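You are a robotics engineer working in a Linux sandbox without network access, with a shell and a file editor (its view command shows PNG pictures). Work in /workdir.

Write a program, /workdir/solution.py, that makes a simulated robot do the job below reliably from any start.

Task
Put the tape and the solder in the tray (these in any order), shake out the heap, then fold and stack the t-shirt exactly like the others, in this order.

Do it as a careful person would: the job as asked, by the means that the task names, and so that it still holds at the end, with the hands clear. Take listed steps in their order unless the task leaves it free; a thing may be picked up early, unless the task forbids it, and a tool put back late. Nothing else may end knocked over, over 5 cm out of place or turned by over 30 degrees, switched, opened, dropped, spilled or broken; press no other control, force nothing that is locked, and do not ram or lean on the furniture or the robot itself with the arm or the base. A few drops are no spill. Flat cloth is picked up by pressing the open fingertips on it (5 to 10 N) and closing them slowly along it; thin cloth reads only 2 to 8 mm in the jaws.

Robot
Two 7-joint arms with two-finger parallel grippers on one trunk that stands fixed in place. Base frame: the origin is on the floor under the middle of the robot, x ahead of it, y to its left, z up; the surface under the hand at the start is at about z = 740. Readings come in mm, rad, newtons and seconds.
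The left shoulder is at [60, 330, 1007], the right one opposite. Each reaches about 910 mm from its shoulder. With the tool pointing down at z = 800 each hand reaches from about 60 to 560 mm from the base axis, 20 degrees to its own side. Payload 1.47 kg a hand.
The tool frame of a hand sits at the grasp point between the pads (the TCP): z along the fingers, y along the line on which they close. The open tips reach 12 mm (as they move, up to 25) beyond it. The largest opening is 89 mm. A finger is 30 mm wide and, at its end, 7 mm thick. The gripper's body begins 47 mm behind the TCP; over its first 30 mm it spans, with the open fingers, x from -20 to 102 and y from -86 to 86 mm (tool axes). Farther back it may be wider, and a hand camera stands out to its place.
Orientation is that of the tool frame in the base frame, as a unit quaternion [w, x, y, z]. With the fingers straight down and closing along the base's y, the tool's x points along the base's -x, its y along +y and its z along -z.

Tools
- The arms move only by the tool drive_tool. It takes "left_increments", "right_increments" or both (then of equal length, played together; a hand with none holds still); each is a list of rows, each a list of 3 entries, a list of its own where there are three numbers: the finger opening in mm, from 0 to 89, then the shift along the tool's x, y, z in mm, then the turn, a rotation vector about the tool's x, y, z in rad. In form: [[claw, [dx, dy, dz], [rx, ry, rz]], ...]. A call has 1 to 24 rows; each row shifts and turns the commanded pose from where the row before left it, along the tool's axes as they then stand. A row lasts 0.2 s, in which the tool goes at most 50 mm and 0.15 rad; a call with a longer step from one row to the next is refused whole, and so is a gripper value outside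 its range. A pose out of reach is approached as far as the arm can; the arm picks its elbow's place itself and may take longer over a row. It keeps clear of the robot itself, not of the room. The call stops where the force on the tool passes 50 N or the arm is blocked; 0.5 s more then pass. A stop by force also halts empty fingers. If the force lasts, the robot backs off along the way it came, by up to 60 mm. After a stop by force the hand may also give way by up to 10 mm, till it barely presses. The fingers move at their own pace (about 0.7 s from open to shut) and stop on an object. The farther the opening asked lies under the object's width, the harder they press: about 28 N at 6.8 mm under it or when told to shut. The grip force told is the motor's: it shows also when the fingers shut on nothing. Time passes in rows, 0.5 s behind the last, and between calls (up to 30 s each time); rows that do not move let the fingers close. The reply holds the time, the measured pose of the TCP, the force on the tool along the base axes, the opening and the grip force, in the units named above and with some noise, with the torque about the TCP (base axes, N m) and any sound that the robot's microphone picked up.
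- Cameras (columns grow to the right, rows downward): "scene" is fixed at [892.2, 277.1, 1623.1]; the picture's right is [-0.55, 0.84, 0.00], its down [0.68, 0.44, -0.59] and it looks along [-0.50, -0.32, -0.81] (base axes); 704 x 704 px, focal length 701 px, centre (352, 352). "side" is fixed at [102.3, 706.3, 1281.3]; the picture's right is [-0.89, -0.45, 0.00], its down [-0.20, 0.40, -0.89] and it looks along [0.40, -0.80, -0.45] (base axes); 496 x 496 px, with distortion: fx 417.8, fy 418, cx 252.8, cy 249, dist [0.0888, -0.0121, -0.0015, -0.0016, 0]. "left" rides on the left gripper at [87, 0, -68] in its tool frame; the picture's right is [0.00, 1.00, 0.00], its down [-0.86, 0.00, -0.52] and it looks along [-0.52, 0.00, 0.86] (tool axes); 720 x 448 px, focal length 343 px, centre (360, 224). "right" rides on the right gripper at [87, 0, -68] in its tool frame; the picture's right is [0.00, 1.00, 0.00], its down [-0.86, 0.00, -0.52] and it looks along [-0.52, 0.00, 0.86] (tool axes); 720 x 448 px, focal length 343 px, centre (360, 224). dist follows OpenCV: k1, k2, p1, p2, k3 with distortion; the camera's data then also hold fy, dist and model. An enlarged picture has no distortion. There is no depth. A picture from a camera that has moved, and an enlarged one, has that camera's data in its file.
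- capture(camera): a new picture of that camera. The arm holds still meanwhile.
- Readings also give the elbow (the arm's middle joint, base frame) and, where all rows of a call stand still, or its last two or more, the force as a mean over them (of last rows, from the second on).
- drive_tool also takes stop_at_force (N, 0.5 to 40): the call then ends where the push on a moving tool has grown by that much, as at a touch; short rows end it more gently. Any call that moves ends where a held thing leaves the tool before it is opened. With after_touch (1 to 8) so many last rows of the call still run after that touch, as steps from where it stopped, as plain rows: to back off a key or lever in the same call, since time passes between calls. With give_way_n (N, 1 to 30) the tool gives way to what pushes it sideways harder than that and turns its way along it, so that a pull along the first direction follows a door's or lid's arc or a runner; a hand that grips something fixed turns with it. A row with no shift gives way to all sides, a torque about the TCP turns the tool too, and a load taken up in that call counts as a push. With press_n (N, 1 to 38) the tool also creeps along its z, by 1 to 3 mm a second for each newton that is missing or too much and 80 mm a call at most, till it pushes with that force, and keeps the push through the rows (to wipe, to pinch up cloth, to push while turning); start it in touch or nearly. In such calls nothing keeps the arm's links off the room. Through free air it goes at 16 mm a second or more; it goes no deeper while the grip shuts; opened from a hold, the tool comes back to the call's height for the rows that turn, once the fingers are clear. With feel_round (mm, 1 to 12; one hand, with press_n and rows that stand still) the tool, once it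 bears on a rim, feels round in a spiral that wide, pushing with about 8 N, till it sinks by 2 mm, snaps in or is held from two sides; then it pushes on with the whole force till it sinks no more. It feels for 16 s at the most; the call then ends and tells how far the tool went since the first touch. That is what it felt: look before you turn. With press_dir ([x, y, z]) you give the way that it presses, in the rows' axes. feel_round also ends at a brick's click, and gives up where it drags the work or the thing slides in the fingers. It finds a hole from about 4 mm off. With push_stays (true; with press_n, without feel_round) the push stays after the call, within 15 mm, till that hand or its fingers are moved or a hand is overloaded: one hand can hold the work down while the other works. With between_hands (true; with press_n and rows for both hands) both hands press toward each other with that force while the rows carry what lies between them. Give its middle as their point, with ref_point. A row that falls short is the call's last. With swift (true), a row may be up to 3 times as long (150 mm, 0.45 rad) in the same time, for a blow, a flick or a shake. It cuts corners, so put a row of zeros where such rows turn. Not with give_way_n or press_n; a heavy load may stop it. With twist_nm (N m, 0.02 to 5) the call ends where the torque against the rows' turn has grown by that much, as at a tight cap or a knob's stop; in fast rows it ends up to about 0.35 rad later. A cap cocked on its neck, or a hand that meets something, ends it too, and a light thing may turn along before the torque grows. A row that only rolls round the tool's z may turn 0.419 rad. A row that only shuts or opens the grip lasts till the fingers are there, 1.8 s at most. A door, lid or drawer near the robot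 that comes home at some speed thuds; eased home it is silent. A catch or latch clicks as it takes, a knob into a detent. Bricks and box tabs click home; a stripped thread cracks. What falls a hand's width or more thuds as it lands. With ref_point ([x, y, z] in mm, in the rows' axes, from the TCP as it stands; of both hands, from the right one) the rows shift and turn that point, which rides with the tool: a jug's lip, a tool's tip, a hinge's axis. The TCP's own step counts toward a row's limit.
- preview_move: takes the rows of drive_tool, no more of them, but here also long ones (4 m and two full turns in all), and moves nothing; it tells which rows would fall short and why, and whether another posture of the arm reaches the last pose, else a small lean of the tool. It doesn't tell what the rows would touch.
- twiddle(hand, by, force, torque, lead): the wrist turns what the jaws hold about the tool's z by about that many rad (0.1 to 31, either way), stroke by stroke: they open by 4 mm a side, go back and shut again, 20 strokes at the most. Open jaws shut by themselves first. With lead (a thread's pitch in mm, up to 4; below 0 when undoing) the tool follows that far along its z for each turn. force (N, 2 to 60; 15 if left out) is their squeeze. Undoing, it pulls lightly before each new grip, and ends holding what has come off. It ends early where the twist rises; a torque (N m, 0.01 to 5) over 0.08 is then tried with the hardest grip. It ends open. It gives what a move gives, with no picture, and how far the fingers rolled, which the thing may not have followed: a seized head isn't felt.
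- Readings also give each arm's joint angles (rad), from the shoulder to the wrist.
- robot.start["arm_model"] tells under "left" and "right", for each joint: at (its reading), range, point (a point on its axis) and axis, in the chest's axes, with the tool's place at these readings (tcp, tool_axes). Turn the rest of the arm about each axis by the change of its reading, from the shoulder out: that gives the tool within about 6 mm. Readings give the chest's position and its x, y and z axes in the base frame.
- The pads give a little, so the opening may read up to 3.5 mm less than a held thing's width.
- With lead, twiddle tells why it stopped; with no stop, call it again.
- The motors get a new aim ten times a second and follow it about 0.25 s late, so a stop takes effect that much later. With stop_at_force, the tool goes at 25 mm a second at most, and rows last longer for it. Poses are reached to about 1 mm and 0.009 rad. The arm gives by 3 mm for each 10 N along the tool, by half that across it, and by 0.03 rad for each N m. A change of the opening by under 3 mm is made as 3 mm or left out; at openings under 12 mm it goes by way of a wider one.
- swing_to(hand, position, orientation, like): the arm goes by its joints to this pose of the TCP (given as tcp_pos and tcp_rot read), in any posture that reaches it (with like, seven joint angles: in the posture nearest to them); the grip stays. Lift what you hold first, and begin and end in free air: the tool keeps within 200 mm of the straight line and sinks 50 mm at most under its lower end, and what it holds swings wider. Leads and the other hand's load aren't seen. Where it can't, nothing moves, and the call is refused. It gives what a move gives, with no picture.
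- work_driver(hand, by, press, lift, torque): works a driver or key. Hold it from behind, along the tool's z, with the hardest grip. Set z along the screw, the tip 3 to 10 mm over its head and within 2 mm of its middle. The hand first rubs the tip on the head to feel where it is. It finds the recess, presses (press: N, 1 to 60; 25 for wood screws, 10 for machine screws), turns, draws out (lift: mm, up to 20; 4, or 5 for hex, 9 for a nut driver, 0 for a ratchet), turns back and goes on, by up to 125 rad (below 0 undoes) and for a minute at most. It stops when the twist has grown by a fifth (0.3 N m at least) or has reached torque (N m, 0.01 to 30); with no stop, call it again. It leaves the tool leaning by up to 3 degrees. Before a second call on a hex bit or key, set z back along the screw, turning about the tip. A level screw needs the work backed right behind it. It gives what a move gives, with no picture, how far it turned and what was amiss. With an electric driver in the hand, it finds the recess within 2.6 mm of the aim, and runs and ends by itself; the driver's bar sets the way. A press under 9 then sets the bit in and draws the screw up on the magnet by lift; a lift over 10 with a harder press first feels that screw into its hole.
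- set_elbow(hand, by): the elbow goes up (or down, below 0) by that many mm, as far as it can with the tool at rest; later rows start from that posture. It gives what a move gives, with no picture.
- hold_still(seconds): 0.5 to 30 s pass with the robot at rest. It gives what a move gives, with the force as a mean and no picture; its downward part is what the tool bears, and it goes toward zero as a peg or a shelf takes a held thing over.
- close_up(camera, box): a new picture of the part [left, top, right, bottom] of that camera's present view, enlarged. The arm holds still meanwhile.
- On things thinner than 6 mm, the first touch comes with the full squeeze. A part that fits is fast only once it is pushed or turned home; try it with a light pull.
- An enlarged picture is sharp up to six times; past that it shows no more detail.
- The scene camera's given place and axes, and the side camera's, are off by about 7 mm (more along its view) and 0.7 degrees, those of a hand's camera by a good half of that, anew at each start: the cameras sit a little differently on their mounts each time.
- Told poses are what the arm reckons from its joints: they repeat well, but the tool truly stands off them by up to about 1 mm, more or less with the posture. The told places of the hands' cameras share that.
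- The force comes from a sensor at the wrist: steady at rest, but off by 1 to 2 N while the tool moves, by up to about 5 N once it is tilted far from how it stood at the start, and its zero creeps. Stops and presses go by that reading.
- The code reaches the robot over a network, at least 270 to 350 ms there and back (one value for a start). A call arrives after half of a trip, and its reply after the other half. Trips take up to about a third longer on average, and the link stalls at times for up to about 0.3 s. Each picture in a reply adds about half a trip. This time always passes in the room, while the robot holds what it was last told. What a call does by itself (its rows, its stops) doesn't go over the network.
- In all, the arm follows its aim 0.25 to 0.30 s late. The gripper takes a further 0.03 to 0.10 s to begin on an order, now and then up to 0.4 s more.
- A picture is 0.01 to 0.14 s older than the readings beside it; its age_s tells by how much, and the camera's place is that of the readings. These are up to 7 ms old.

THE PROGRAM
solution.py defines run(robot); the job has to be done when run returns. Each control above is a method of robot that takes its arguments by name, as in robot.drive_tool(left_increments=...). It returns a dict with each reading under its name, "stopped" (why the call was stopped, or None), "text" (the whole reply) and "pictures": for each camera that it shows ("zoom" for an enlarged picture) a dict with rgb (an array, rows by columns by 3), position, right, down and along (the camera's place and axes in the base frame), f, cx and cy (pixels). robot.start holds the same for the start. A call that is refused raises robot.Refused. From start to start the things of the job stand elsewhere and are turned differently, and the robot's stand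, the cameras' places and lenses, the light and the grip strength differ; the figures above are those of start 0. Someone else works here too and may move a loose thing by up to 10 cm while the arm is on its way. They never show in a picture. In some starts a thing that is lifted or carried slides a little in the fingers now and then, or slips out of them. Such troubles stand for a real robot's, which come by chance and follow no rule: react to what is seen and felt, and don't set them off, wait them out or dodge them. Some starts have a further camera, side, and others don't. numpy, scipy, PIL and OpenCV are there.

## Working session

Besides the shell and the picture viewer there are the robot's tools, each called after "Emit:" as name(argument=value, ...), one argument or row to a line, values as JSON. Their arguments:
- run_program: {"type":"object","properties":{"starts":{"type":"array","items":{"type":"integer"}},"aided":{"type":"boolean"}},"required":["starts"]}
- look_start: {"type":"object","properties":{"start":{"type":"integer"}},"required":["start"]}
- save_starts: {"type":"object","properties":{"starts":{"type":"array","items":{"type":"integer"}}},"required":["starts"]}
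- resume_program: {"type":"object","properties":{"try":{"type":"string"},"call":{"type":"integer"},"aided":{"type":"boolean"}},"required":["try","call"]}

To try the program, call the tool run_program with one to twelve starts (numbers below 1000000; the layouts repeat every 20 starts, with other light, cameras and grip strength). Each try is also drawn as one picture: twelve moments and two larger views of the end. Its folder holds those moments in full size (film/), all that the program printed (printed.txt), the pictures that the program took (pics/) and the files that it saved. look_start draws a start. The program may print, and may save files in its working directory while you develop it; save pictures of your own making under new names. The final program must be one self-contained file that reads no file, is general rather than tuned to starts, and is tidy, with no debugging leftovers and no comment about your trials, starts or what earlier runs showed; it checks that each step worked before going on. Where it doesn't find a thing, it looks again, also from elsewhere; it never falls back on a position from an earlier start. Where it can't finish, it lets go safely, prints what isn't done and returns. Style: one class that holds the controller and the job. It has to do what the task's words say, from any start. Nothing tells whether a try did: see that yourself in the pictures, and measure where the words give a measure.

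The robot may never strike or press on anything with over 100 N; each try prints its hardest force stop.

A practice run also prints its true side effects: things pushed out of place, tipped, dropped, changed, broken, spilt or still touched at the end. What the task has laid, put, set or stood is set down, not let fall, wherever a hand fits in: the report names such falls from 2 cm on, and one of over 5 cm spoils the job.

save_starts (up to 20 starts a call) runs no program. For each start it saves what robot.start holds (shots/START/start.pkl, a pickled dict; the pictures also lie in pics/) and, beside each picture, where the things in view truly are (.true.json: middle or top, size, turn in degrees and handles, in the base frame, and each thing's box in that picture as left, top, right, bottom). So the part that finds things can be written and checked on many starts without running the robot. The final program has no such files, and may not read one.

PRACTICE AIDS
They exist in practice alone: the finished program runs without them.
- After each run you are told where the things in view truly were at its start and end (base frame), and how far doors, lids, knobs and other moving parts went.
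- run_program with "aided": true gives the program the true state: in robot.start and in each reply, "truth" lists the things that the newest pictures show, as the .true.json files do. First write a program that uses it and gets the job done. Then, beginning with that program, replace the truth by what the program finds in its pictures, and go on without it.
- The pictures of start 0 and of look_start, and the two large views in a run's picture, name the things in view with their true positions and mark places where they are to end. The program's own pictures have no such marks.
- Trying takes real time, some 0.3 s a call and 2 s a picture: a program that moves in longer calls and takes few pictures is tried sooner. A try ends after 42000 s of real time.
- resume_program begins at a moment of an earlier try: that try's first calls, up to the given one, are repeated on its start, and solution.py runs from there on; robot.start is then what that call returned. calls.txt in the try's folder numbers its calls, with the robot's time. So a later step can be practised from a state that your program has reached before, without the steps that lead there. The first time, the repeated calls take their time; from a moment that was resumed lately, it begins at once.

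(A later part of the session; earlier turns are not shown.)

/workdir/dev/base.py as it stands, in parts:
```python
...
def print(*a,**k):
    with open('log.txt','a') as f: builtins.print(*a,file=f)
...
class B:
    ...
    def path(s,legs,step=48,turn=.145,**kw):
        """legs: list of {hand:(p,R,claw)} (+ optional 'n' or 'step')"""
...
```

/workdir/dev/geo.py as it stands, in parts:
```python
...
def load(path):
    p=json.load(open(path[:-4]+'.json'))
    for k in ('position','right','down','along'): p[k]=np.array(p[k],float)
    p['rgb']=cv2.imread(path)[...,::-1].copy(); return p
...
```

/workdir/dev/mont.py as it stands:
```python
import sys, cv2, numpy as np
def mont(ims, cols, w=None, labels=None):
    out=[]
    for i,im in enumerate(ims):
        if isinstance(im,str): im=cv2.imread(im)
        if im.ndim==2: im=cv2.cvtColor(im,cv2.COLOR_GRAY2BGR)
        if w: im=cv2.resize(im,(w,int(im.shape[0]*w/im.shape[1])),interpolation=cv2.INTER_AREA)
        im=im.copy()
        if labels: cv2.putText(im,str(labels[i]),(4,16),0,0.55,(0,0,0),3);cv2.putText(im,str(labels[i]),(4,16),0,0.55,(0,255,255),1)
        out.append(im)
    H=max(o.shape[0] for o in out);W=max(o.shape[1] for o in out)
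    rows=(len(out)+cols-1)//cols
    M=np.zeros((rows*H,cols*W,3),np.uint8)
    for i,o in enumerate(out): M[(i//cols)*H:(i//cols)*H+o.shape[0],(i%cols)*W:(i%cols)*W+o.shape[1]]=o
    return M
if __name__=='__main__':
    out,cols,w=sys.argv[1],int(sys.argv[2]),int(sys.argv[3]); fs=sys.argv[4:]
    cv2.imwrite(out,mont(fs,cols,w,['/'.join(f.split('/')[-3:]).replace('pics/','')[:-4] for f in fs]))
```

View /workdir/view/a.png

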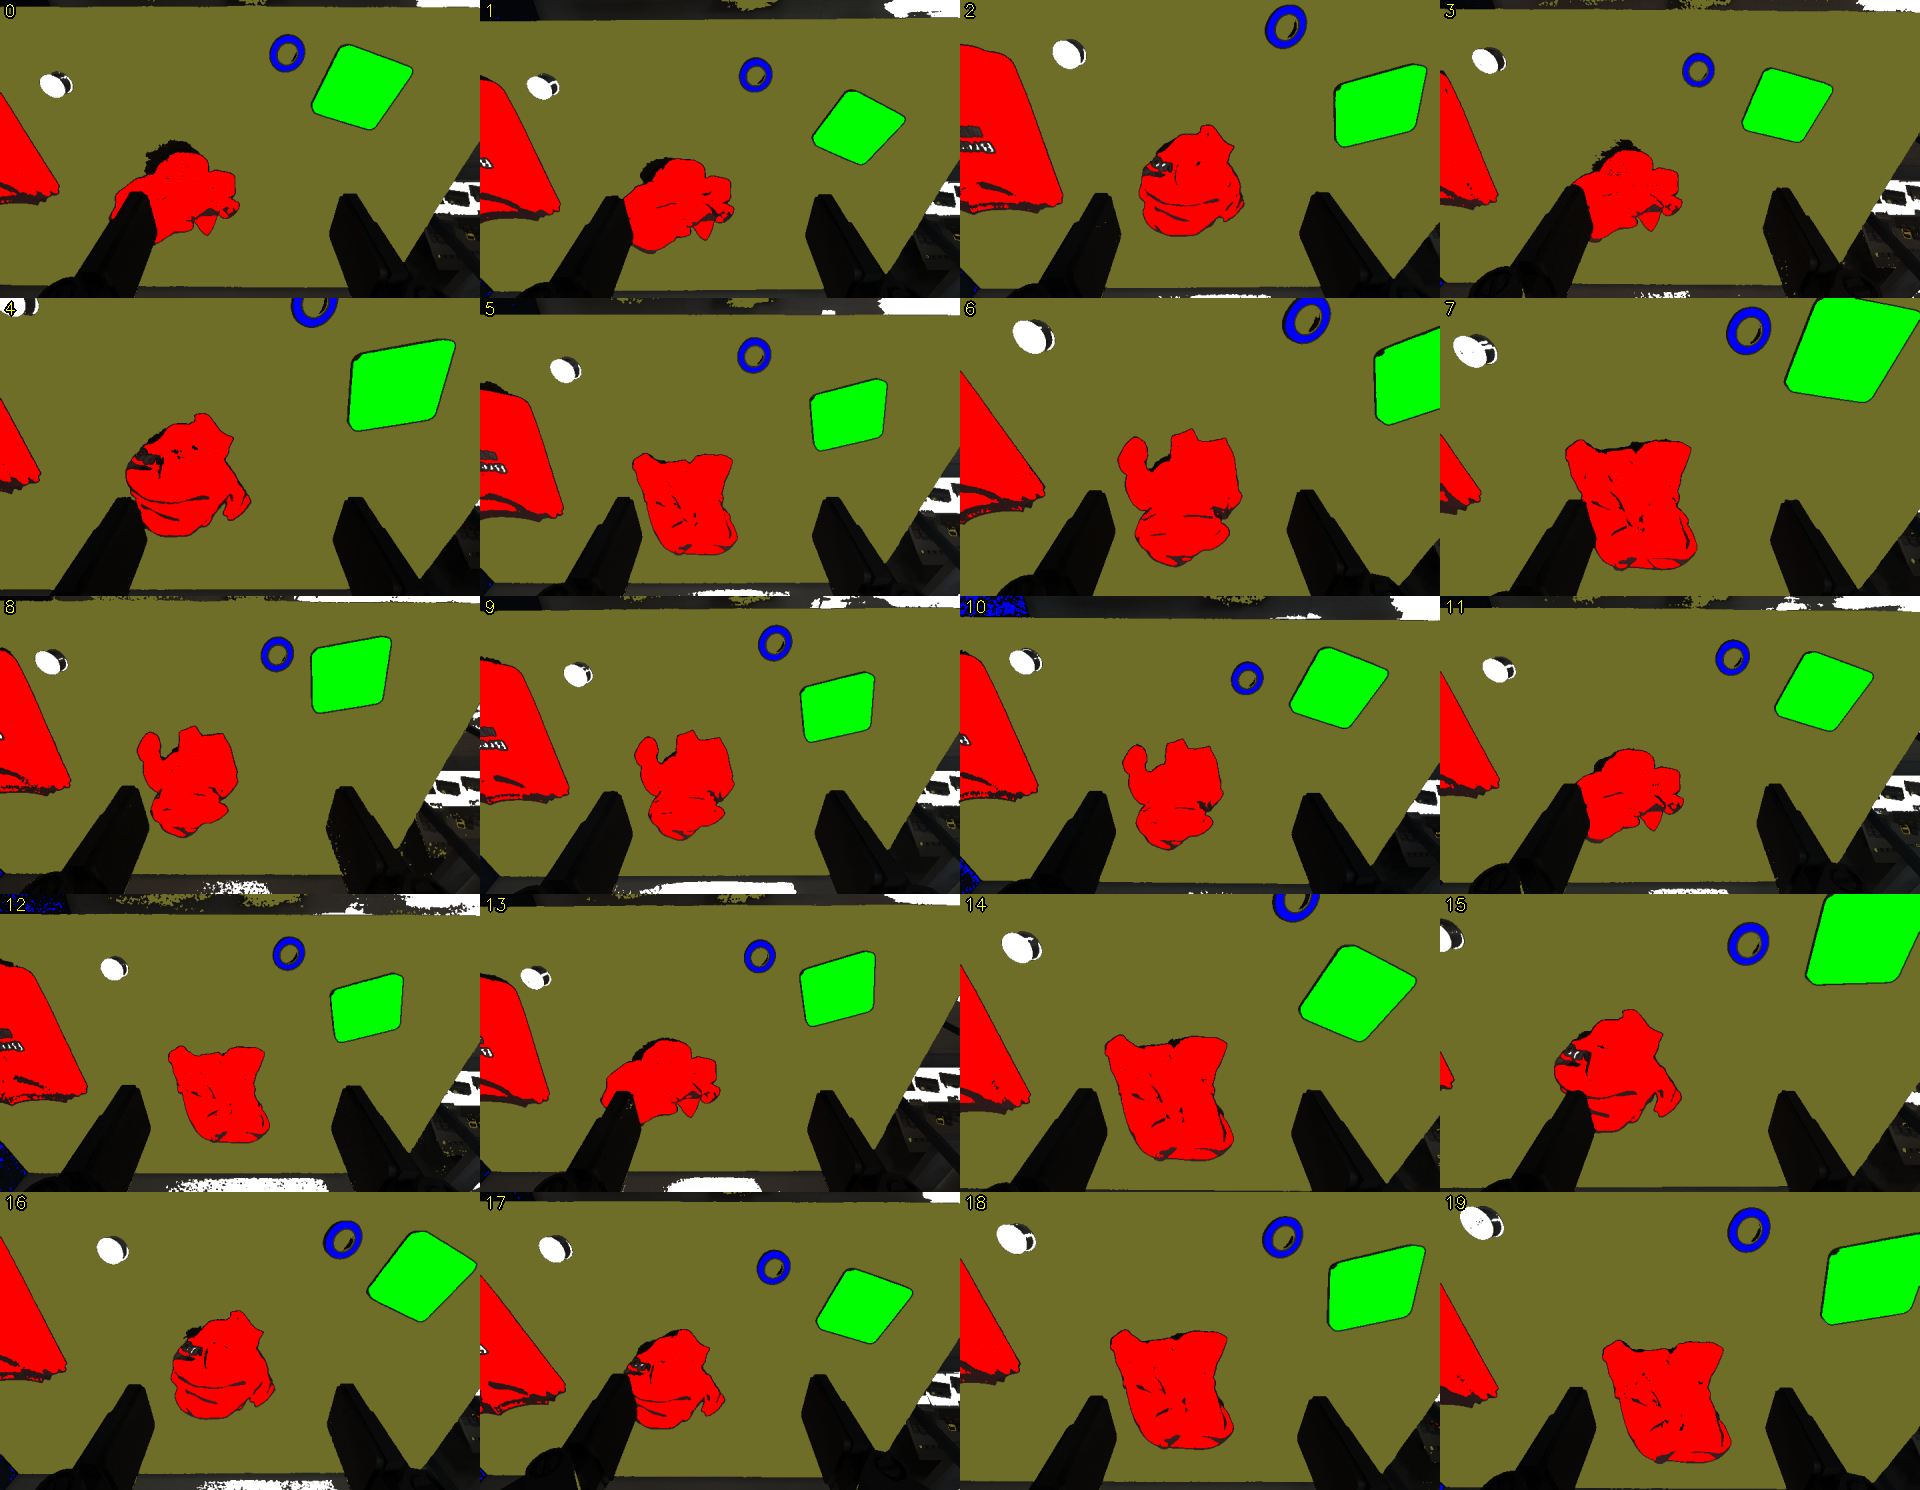

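```bash
cd /workdir; cat > dev/job.py <<'E'
"""Stow the tape and the solder, shake out the t-shirt, fold it and stack it on its pile."""
import cv2
import numpy as np
from scipy import ndimage, optimize
from scipy.spatial.transform import Rotation

HANDS = ("left", "right")
SIDE = {"left": 1, "right": -1}
SHOULDER = {"left": np.array([60.0, 330.0, 1007.0]), "right": np.array([60.0, -330.0, 1007.0])}
TABLE = 740.0
NEAR_EDGE = 280.0

# Pictures are resampled onto a plan of the table, indexed [x, y].
CELL = 2.0
ORIGIN = np.array([200.0, -940.0])
PLAN = np.stack(np.meshgrid(np.arange(ORIGIN[0], 1080, CELL), np.arange(ORIGIN[1], 400, CELL), indexing="ij"), -1)

# Diameter and height of the small things, and their place along the tray.
SMALL = {"tape": (54.0, 19.0, -24.0), "solder": (40.0, 25.0, 32.0)}
TRAY_HEIGHT = 26.0
TRAY_PARKED = np.array([925.0, 295.0])

# One half of the t-shirt's pattern: across from its middle, up from its hem.
PATTERN = {"hem": (205, 0), "armpit": (205, 418), "underarm": (320, 367), "cuff": (373, 480),
           "shoulder": (205, 558), "neck": (78, 618), "nape": (35, 592)}


class Trouble(Exception):
    """A step did not go as planned."""


def unit(degrees):
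    return np.array([np.cos(np.radians(degrees)), np.sin(np.radians(degrees))])


def heading(vector):
    return np.degrees(np.arctan2(vector[1], vector[0]))


def wrap(angle, period=360):
    return (angle + period / 2) % period - period / 2


def norm(vector):
    return np.linalg.norm(vector, axis=-1)


def at(xy, z):
    return np.array([xy[0], xy[1], z], float)


def turned(points, degrees):
    c, s = unit(degrees)
    return np.asarray(points, float) @ np.array([[c, s], [-s, c]])


def tool(azimuth, tilt=0.0):
    """Tool axes with the camera on the side of the azimuth, the fingers leaning that way from straight down."""
    return Rotation.from_euler("ZY", [azimuth, -tilt], degrees=True).as_matrix() @ np.diag([1.0, -1.0, -1.0])


def tip_length(opening):
    """How far the fingertips reach beyond the TCP."""
    return 25.6 - 0.00265 * (opening - 19) ** 2


class Job:
    def __init__(self, robot):
        self.robot = robot
        self.now = robot.start
        self.claw = {hand: 89.0 for hand in HANDS}
        self.wood = {}
        self.pile = None
        self.tray_home = None

    # ---------------------------------------------------------------- moving

    def pos(self, hand):
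        return np.array(self.now[hand + "_tcp_pos"], float)

    def axes(self, hand):
        w, x, y, z = self.now[hand + "_tcp_rot"]
        return Rotation.from_quat([x, y, z, w]).as_matrix()

    def width(self, hand):
        return self.now[hand + "_width"]

    def call(self, control, **arguments):
        try:
            reply = getattr(self.robot, control)(**arguments)
        except self.robot.Refused as refusal:
            raise Trouble(f"{control} was refused: {refusal}")
        if "clock" in reply and "left_tcp_pos" in reply:
            self.now = reply
        return reply

    @staticmethod
    def stretch(hand, point, axes):
        """Distance from the shoulder to the wrist that a pose needs."""
        arm = np.asarray(point) - 247 * axes[:, 2] - SHOULDER[hand]
        along = arm @ axes[:, 2]
        return np.hypot(along, norm(arm - along * axes[:, 2]) - 76)

    @staticmethod
    def bearing(hand, point):
        return heading(np.asarray(point)[:2] - SHOULDER[hand][:2])

    def easy(self, hand, point, least=0):
        """The most upright orientation in which the hand reaches a point with ease."""
        azimuth = self.bearing(hand, point)
        options = [tool(azimuth, tilt) for tilt in range(least, 120, 2)]
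        return min(options, key=lambda axes: max(self.stretch(hand, point, axes), 610))

    def go(self, *legs, step=48.0, **options):
        """Drive through legs of {hand: (position, axes, opening)}; None keeps what is, a leg may set its own step."""
        hands = [hand for hand in HANDS if any(hand in leg for leg in legs)]
        last = {hand: (self.pos(hand), self.axes(hand), self.claw[hand]) for hand in hands}
        way = []
        for leg in legs:
            goal = {hand: tuple(old if new is None else new for old, new in zip(last[hand], leg.get(hand, [None] * 3)))
                    for hand in hands}
            shift = {hand: np.asarray(goal[hand][0], float) - last[hand][0] for hand in hands}
            turn = {hand: Rotation.from_matrix(last[hand][1].T @ goal[hand][1]).as_rotvec() for hand in hands}
            most = 0.42 if options.get("swift") else 0.14
            count = int(np.ceil(max([1] + [max(norm(shift[hand]) / leg.get("step", step), norm(turn[hand]) / most)
                                           for hand in hands])))
            for part in np.arange(1, count + 1) / count:
                way.append({hand: (last[hand][0] + shift[hand] * part,
                                   last[hand][1] @ Rotation.from_rotvec(turn[hand] * part).as_matrix(), goal[hand][2])
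                            for hand in hands})
            last = {hand: (np.asarray(goal[hand][0], float),) + goal[hand][1:] for hand in hands}
        for first in range(0, len(way), 24):
            if not self.drive(way[first:first + 24], options):
                return False
        return True

    def drive(self, way, options):
        """Play up to 24 poses in one call; False if it ended at the touch that was asked for."""
        limits = (149.0, 0.44) if options.get("swift") else (49.9, 0.149)
        rows = {}
        for hand in way[0]:
            point, axes = self.pos(hand), self.axes(hand)
            rows[hand + "_increments"] = []
            for pose in way:
                steps = [axes.T @ (pose[hand][0] - point), Rotation.from_matrix(axes.T @ pose[hand][1]).as_rotvec()]
                shift, turn = (move * min(1, limit / (norm(move) + 1e-9)) for move, limit in zip(steps, limits))
                point, axes = point + axes @ shift, axes @ Rotation.from_rotvec(turn).as_matrix()
                rows[hand + "_increments"].append([float(pose[hand][2]), shift.tolist(), turn.tolist()])
        reply = self.call("drive_tool", **rows, **options)
        stopped = reply["stopped"]
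        if not stopped:
            self.claw.update({hand: pose[2] for hand, pose in way[-1].items()})
            for hand, pose in way[-1].items():
                if norm(self.pos(hand) - pose[0]) > 25:
                    raise Trouble(f"the {hand} hand fell short")
            return True
        if "stop_at_force" in options and "left the tool" not in stopped:
            return False
        raise Trouble(stopped)

    def move(self, hand, point=None, axes=None, opening=None, **options):
        return self.go({hand: (point, axes, opening)}, **options)

    def swing(self, hand, point, azimuth, tilt):
        """Go by the joints to a pose in free air, ending with the elbow up and no joint wound up."""
        x, y, z, w = Rotation.from_matrix(tool(azimuth, tilt)).as_quat()
        like = [-SIDE[hand] * np.radians(self.bearing(hand, point)), 0.0, 0.0, 1.8, 0.0, 1.3, 0.0]
        self.call("swing_to", hand=hand, position=[float(v) for v in point], orientation=[w, x, y, z], like=like)

    # ---------------------------------------------------------------- seeing

    def picture(self, camera):
        return self.sorted_colours(self.call("capture", camera=camera)["pictures"][camera], camera)

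    def sorted_colours(self, picture, camera):
        """Add to a picture which pixels show what, judging their colour against that of the table."""
        light = np.log(cv2.GaussianBlur(picture["rgb"].astype(np.float32), (0, 0), 0.8) + 6)
        colour = np.stack([light[..., 0] - light[..., 1], light[..., 2] - light[..., 1], light[..., 1]], -1)
        wood = (colour[..., 0] > 0.02) & (colour[..., 0] < 0.48) & (colour[..., 1] < -0.2) & (colour[..., 2] > 4)
        if wood.mean() > 0.1 or camera not in self.wood:
            self.wood[camera] = np.median(colour[wood], 0)
        red, blue, bright = np.moveaxis(colour - self.wood[camera], -1, 0)
        return dict(picture, bright=bright,
                    cloth=(red > 0.27) & (blue > 0.13),
                    table=(abs(red) < 0.27) & (abs(blue) < 0.16) & (bright > -1.3),
                    tape=(red < -0.3) & (blue > 0.65) & (bright > -1.3),
                    tray=(red < -0.5) & (blue < 0.3),
                    solder=(abs(red + 0.17) < 0.14) & (blue > 0.15) & (blue < 0.6) & (bright > 0.05),
                    letters=(red < 0.2) & (blue > 0.16) & (bright > -0.25))

    @staticmethod
    def plan(picture, layer, z):
        """One layer of a picture, laid onto the plan at the height z."""
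        ray = np.dstack([PLAN, np.full(PLAN.shape[:2], z)]) - np.array(picture["position"])
        depth = np.maximum(ray @ np.array(picture["along"]), 1e-3)
        column, row = (np.clip(picture["f"] * (ray @ np.array(picture[axis])) / depth + picture[centre] - 0.5, -9, 9999)
                       for axis, centre in (("right", "cx"), ("down", "cy")))
        return cv2.remap(picture[layer].astype(np.float32), column.astype(np.float32), row.astype(np.float32),
                         cv2.INTER_LINEAR)

    @staticmethod
    def blobs(mask):
        """The connected parts of a mask, the largest first."""
        count, labels, stats, _ = cv2.connectedComponentsWithStats(mask.astype(np.uint8))
        return [labels == label for label in 1 + np.argsort(-stats[1:, cv2.CC_STAT_AREA])[:6]]

    @staticmethod
    def outline(mask):
        contour = max(cv2.findContours(mask.astype(np.uint8), cv2.RETR_EXTERNAL, cv2.CHAIN_APPROX_NONE)[0], key=len)
        return ORIGIN + contour[:, 0, ::-1] * CELL

    def spot_small(self, picture, name):
        """Where the tape or the solder stands in a picture, or None."""
        diameter, height, _ = SMALL[name]
        on_table = (PLAN[..., 0] > NEAR_EDGE - 10) & (PLAN[..., 1] < 375) & (PLAN[..., 1] > -900)
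        mask = (self.plan(picture, name, TABLE + height * (0.6 if name == "tape" else 1)) > 0.5) & on_table
        for blob in self.blobs(mask):
            if not 0.25 < blob.sum() * CELL ** 2 / diameter ** 2 < 1.6:
                continue
            if name == "tape":
                centre, radius = cv2.minEnclosingCircle(self.outline(blob).astype(np.float32))
            else:
                depth = ndimage.distance_transform_edt(ndimage.binary_fill_holes(blob)) * CELL
                centre, radius = PLAN[depth > depth.max() - 2].mean(0), depth.max()
            if 0.7 < 2 * radius / diameter < 1.4:
                return np.array(centre)
        return None

    def spot_tray(self, picture):
        """The tray's middle and the heading of its long side (to the left) in a picture, or None."""
        for blob in self.blobs(self.plan(picture, "tray", TABLE + TRAY_HEIGHT - 2) > 0.5)[:1]:
            centre, size, angle = cv2.minAreaRect(self.outline(blob).astype(np.float32))
            if 108 < min(size) and max(size) < 160:
                return np.array(centre), 90 + wrap(angle, 90)
        return None

    def search(self, hand, spot, what, places):
        """Look from the present pose, then from the given places, until the spotter finds its thing."""
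        for place in [None] + list(places):
            if place is not None:
                self.move(hand, at(self.pos(hand), max(self.pos(hand)[2], 980)))
                self.move(hand, place, tool(self.bearing(hand, place), 25), 89)
            found = spot(self.picture(hand))
            if found is not None:
                return found
        raise Trouble(f"the {what} was not found")

    # ---------------------------------------------------------------- tape, solder and tray

    def find_tray(self):
        """Find the tray with the left hand's camera, which ends up right above it."""
        places = ([480, 120, 1080], [700, 250, 1080], [480, -100, 1080])
        centre, _ = self.search("left", self.spot_tray, "tray", places)
        azimuth = self.bearing("left", centre)
        point = at(centre - unit(azimuth) * 60, 960)
        self.move("left", point, self.easy("left", point, 30), 89)
        return self.search("left", self.spot_tray, "tray", places)

    def stow(self, name):
        """Bring the tape or the solder into the tray, until it is seen there."""
        diameter, height, offset = SMALL[name]
        places = ([450, -250, 1100], [450, 0, 1100], [450, -500, 1100], [680, -250, 1100])
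        for _ in range(6):
            self.move("right", [450, -200, 1100], tool(20, 25), 89)
            thing = self.search("right", lambda picture: self.spot_small(picture, name), name, places)
            tray, along = self.search("right", self.spot_tray, "tray", places[1:] + places[:1])
            if np.all(abs(turned(thing - tray, -along)) < np.array([66, 61]) - diameter / 2):
                return
            try:
                self.carry(name, thing, tray, along)
            except Trouble as trouble:
                print(f"{name}: {trouble}")
            self.move("right", at(self.pos("right"), 960), opening=min(89, self.width("right") + 10))
        raise Trouble(f"the {name} is not in the tray")

    def carry(self, name, thing, tray, along):
        diameter, height, offset = SMALL[name]
        axes = tool(along)
        eye = unit(along) * 45
        self.move("right", at(tray - eye, 930), axes, 89)
        tray, along = self.spot_tray(self.picture("right")) or (tray, along)
        for _ in range(4):
            self.go({"right": (at(thing - eye, 930), axes, 89)}, {"right": (at(thing, 830), axes, 89)})
            seen = self.spot_small(self.picture("right"), name)
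            if seen is None:
                raise Trouble("it is no longer there")
            thing, moved = seen, norm(seen - thing)
            if moved < 15:
                break
        low = TABLE + tip_length(diameter) + 3
        self.move("right", at(thing, TABLE + height + 28), axes, diameter + 24)
        if not self.move("right", at(thing, low), step=10, stop_at_force=6):
            raise Trouble("the fingers met something")
        self.move("right", opening=diameter - 8)
        if self.width("right") < diameter - 6:
            raise Trouble("the grip is empty")
        goal = tray + unit(along) * offset + unit(along - 90) * (8 if name == "solder" else 0)
        over = low + TRAY_HEIGHT + 8
        self.go({"right": (at(thing, over), None, None)}, {"right": (at(goal, over), tool(along), None)})
        self.move("right", at(goal, low + 2), step=10, stop_at_force=3)
        if self.pos("right")[2] > low + 14:
            self.move("right", at(goal, over + 10))
            self.move("right", at(tray - unit(along) * 130, over + 10))
            self.move("right", at(self.pos("right"), low), step=10, stop_at_force=3)
        self.move("right", opening=diameter + 9)

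    def slide_tray(self, goal, goal_along):
        """Slide the tray by its left wall, until it is seen at the goal."""
        for _ in range(4):
            tray, along = self.find_tray()
            if norm(tray - goal) < 15 and abs(along - goal_along) < 10:
                return

            def hold(middle, angle, lift=0):
                point = middle + turned([63, 50], angle)
                return at(point, TABLE + 35 + lift), tool(angle - 90, 40)

            try:
                self.go({"left": hold(tray, along, 70) + (24,)}, {"left": hold(tray, along, 30) + (24,)})
                if not self.move("left", *hold(tray, along), step=10, stop_at_force=6):
                    raise Trouble("the fingers met something")
                self.move("left", opening=0)
                if self.width("left") < 1:
                    raise Trouble("the grip is empty")
                bend = (tray + goal) / 2 + [0, 50] * (norm(tray - goal) > 300)
                self.go({"left": hold(bend, (along + goal_along) / 2) + (0,)}, {"left": hold(goal, goal_along) + (0,)},
                        step=30)
            except Trouble as trouble:
                print(f"tray: {trouble}")
            self.move("left", opening=20)
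            self.move("left", self.pos("left") - self.axes("left")[:, 2] * 110)
        raise Trouble("the tray could not be moved")

    # ---------------------------------------------------------------- the shape of the shirt

    def shirt_mask(self, pictures):
        """The loose shirt on the plan, and how much of its print shows (mm2)."""
        votes = np.zeros(PLAN.shape[:2])
        letters = np.zeros(PLAN.shape[:2], bool)
        for picture in pictures:
            eye = np.array(picture["position"])
            weight = 1 / (1 + (norm(PLAN - eye[:2]) / (eye[2] - TABLE)) ** 2) ** 3
            cloth, table, tray, white = (self.plan(picture, layer, TABLE + 4)
                                         for layer in ("cloth", "table", "tray", "letters"))
            if self.pile is not None:
                shadow = self.pile_shadow(eye)
                cloth, white, table = cloth * ~shadow, white * ~shadow, table + 0.01 * shadow
            votes += weight * (cloth - table - tray)
            letters |= white > 0.5
        unknown = (abs(votes) < 1e-5) & (PLAN[..., 0] > NEAR_EDGE) & (PLAN[..., 1] < 375)
        nearest = ndimage.distance_transform_edt(unknown, return_distances=False, return_indices=True)
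        mask = ndimage.binary_opening(votes[tuple(nearest)] > 0, iterations=2)
        for blob in self.blobs(ndimage.binary_closing(mask, iterations=2))[:1]:
            blob = ndimage.binary_fill_holes(blob)
            return blob, (letters & ndimage.binary_erosion(blob, iterations=5)).sum() * CELL ** 2
        raise Trouble("the shirt was not found")

    def pile_shadow(self, eye):
        """The part of the plan that the pile covers, seen from a camera."""
        centre, angle, size = self.pile
        corners = centre + turned(np.array([[1, 1], [1, -1], [-1, -1], [-1, 1]]) * (size / 2 + 12), angle)
        corners = np.vstack([corners, eye[:2] + (corners - eye[:2]) * (eye[2] - TABLE) / (eye[2] - TABLE - 45)])
        hull = cv2.convexHull(np.round((corners - ORIGIN) / CELL)[:, ::-1].astype(np.int32))
        return cv2.fillConvexPoly(np.zeros(PLAN.shape[:2], np.uint8), hull, 1) > 0

    @staticmethod
    def placed(points, shape):
        """Where points of the pattern lie for a shape: x, y, heading, and a crease's heading and distance."""
        points = np.asarray(points, float) - [0, 350]
        beyond = np.maximum(points @ unit(shape[3]) - shape[4], 0)
        return turned(points - 2 * beyond[..., None] * unit(shape[3]), shape[2]) + shape[:2]

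    def layers(self, shape, corner, cell, size):
        """How many plies (0 to 2) of a shape lie over each cell of a raster."""
        half = np.array(list(PATTERN.values()), float)
        ring = np.vstack([half, half[::-1] * [-1, 1], half[:1]])
        beyond = (ring - [0, 350]) @ unit(shape[3]) - shape[4]
        plies = np.zeros(size, np.uint8)
        for side in (beyond, -beyond):
            part = []
            for k in range(len(ring) - 1):
                if side[k] > 0:
                    part.append(ring[k])
                if side[k] * side[k + 1] < 0:
                    part.append(ring[k] + (ring[k + 1] - ring[k]) * side[k] / (side[k] - side[k + 1]))
            if part:
                pixels = np.round((self.placed(part, shape) - corner)[:, ::-1] / cell * 16).astype(np.int32)
                plies += cv2.fillPoly(np.zeros(size, np.uint8), [pixels], 1, shift=4)
        return plies

    def fit_shape(self, mask):
        """The pattern, creased once at the most, that best matches a mask, and how well (0 to 1)."""
        coarse = mask[::3, ::3]
        cell = 3 * CELL
        seen = (PLAN[::3, ::3, 0] > NEAR_EDGE) | coarse

        def rings(image):
            centre = np.array(ndimage.center_of_mass(image))
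            polar = cv2.warpPolar(image.astype(np.float32), (28, 72), tuple(centre[::-1]), 560 / cell,
                                  cv2.INTER_LINEAR + cv2.WARP_FILL_OUTLIERS)
            return centre * cell, polar * np.sqrt(np.arange(28) + 0.5)

        def misfit(shape):
            model = (self.layers(shape, ORIGIN, cell, coarse.shape) > 0) & seen
            return 1 - (model & coarse).sum() / (model | coarse).sum()

        middle, target = rings(coarse)
        guesses = []
        for crease in [(0, 600)] + [(angle, far) for angle in np.arange(0.1, 360, 10) for far in range(10, 330, 28)]:
            centre, polar = rings(self.layers(np.array([0, 0, 0, *crease]), np.full(2, -600), cell, (200, 200)) > 0)
            match = np.fft.irfft((np.fft.rfft(polar, axis=0) * np.fft.rfft(target, axis=0).conj()).sum(1))
            angle = 5 * np.argmax(match)
            place = ORIGIN + middle - turned(centre - 600, angle)
            guesses.append(((polar ** 2).sum() - 2 * match.max(), np.array([*place, angle, *crease])))
        flat = guesses[0][1]
        guesses = [flat] + [shape for _, shape in sorted(guesses, key=lambda guess: guess[0])[:12]]
        fits = [optimize.minimize(misfit, shape, method="Nelder-Mead", options={
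            "initial_simplex": shape + np.vstack([np.zeros(5), np.diag([15, 15, 4, 6, 20])]), "maxfev": 220})
            for shape in guesses]
        best = min(fits[1:], key=lambda fit: fit.fun)
        best = fits[0] if fits[0].fun < best.fun + 0.015 else best
        return best.x, 1 - best.fun
E
cat > dev/show.py <<'E'
import sys,glob,time
sys.path.insert(0,'/workdir/dev')
from geo import load
from mont import mont
import job as J
from job import *
class Fake:
    start={}
def rgbplan(j,pics,z=744):
    acc=0;W=0
    for p in pics:
        eye=np.array(p['position']); w=1/(1+(norm(PLAN-eye[:2])/(eye[2]-TABLE))**2)**8
        q=dict(p,ok=cv2.erode((p['cloth']|p['table']|p['tray']|p['letters']|p['tape']).astype(np.uint8),np.ones((1,1)))+1e-4)
        w=w*j.plan(q,'ok',z)**3; acc=acc+j.plan(p,'rgb',z)*w[...,None]; W=W+w
    return (acc/(W[...,None]+1e-30)).astype(np.uint8)[...,::-1].copy()
def px(P): return np.round((np.asarray(P)-ORIGIN)/CELL).astype(np.int32)[...,::-1]
def draw(j,im,mask=None,shape=None,pts=()):
    im=im.copy()
    if mask is not None: im[mask&~ndimage.binary_erosion(mask)]=(255,255,255)
    if shape is not None:
        half=np.array(list(PATTERN.values()),float); ring=np.vstack([half,half[::-1]*[-1,1],half[:1]])
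        d=np.vstack([np.linspace(a,b,30) for a,b in zip(ring,ring[1:])])
        cv2.polylines(im,[np.ascontiguousarray(px(j.placed(d,shape)))],True,(255,255,0),1)
    for p in pts: cv2.circle(im,tuple(int(v) for v in px(p[:2])),4,(0,255,0),1)
    return np.ascontiguousarray(im[::-1,::-1])
if __name__=='__main__':
    ims=[];labs=[]
    for d in sys.argv[2:]:
        j=Job(Fake()); j.pile=(np.array([530,-700.]),0,np.array([420,350.]))
        pics=[j.sorted_colours(load(sorted(glob.glob(f'{d}/pics/*_{c}.png'))[-1]),c) for c in HANDS]
        t=time.time(); m,L=j.shirt_mask(pics); s,q=j.fit_shape(m)
        print(d,np.round(s),round(q,3),L,m.sum()*4,round(time.time()-t,1))
        ims.append(draw(j,rgbplan(j,pics),m,s)[40:,:540]); labs.append(d.split('/')[-1]+' %.2f'%q)
    cv2.imwrite(sys.argv[1],mont(ims,3,None,labs))
E
python3 dev/show.py view/a.png runs/007_start{0,2,4,5,6,7,8} runs/006_start{0,2,6,7}; python3 -c "
import sys; sys.path.insert(0,'dev')
from job import *; from base import out
print(np.abs(tool(35,20)-out(35,20)).max())"
```

```text
runs/007_start0 [766. -89. 141. 225.  71.] 0.809 0.0 228196 0.7
runs/007_start2 [796. -49.  58. 304.  76.] 0.821 0.0 212764 0.7
runs/007_start4 [ 702. -214.  191.    9.   91.] 0.793 6276.0 237468 0.6
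runs/007_start5 [974. -33.  85. 260. 116.] 0.888 176.0 194712 0.6
runs/007_start6 [ 795. -109.  132.  231.   70.] 0.888 0.0 196200 0.6
runs/007_start7 [793. -37.  41. 318.  75.] 0.861 52.0 182464 0.6
runs/007_start8 [ 795. -130.  129.  236.   62.] 0.884 12.0 191756 0.6
runs/006_start0 [ 793. -230.   29.    0.   -0.] 0.45 4.0 67192 0.6
runs/006_start2 [ 734. -135.  258.  180.   -1.] 0.347 576.0 53176 0.6
runs/006_start6 [ 593. -330.  225.   -0.    0.] 0.33 572.0 50412 0.6
runs/006_start7 [ 710. -391.  246.   -0.    1.] 0.378 0.0 55228 0.6
1.1102230246251565e-16
```

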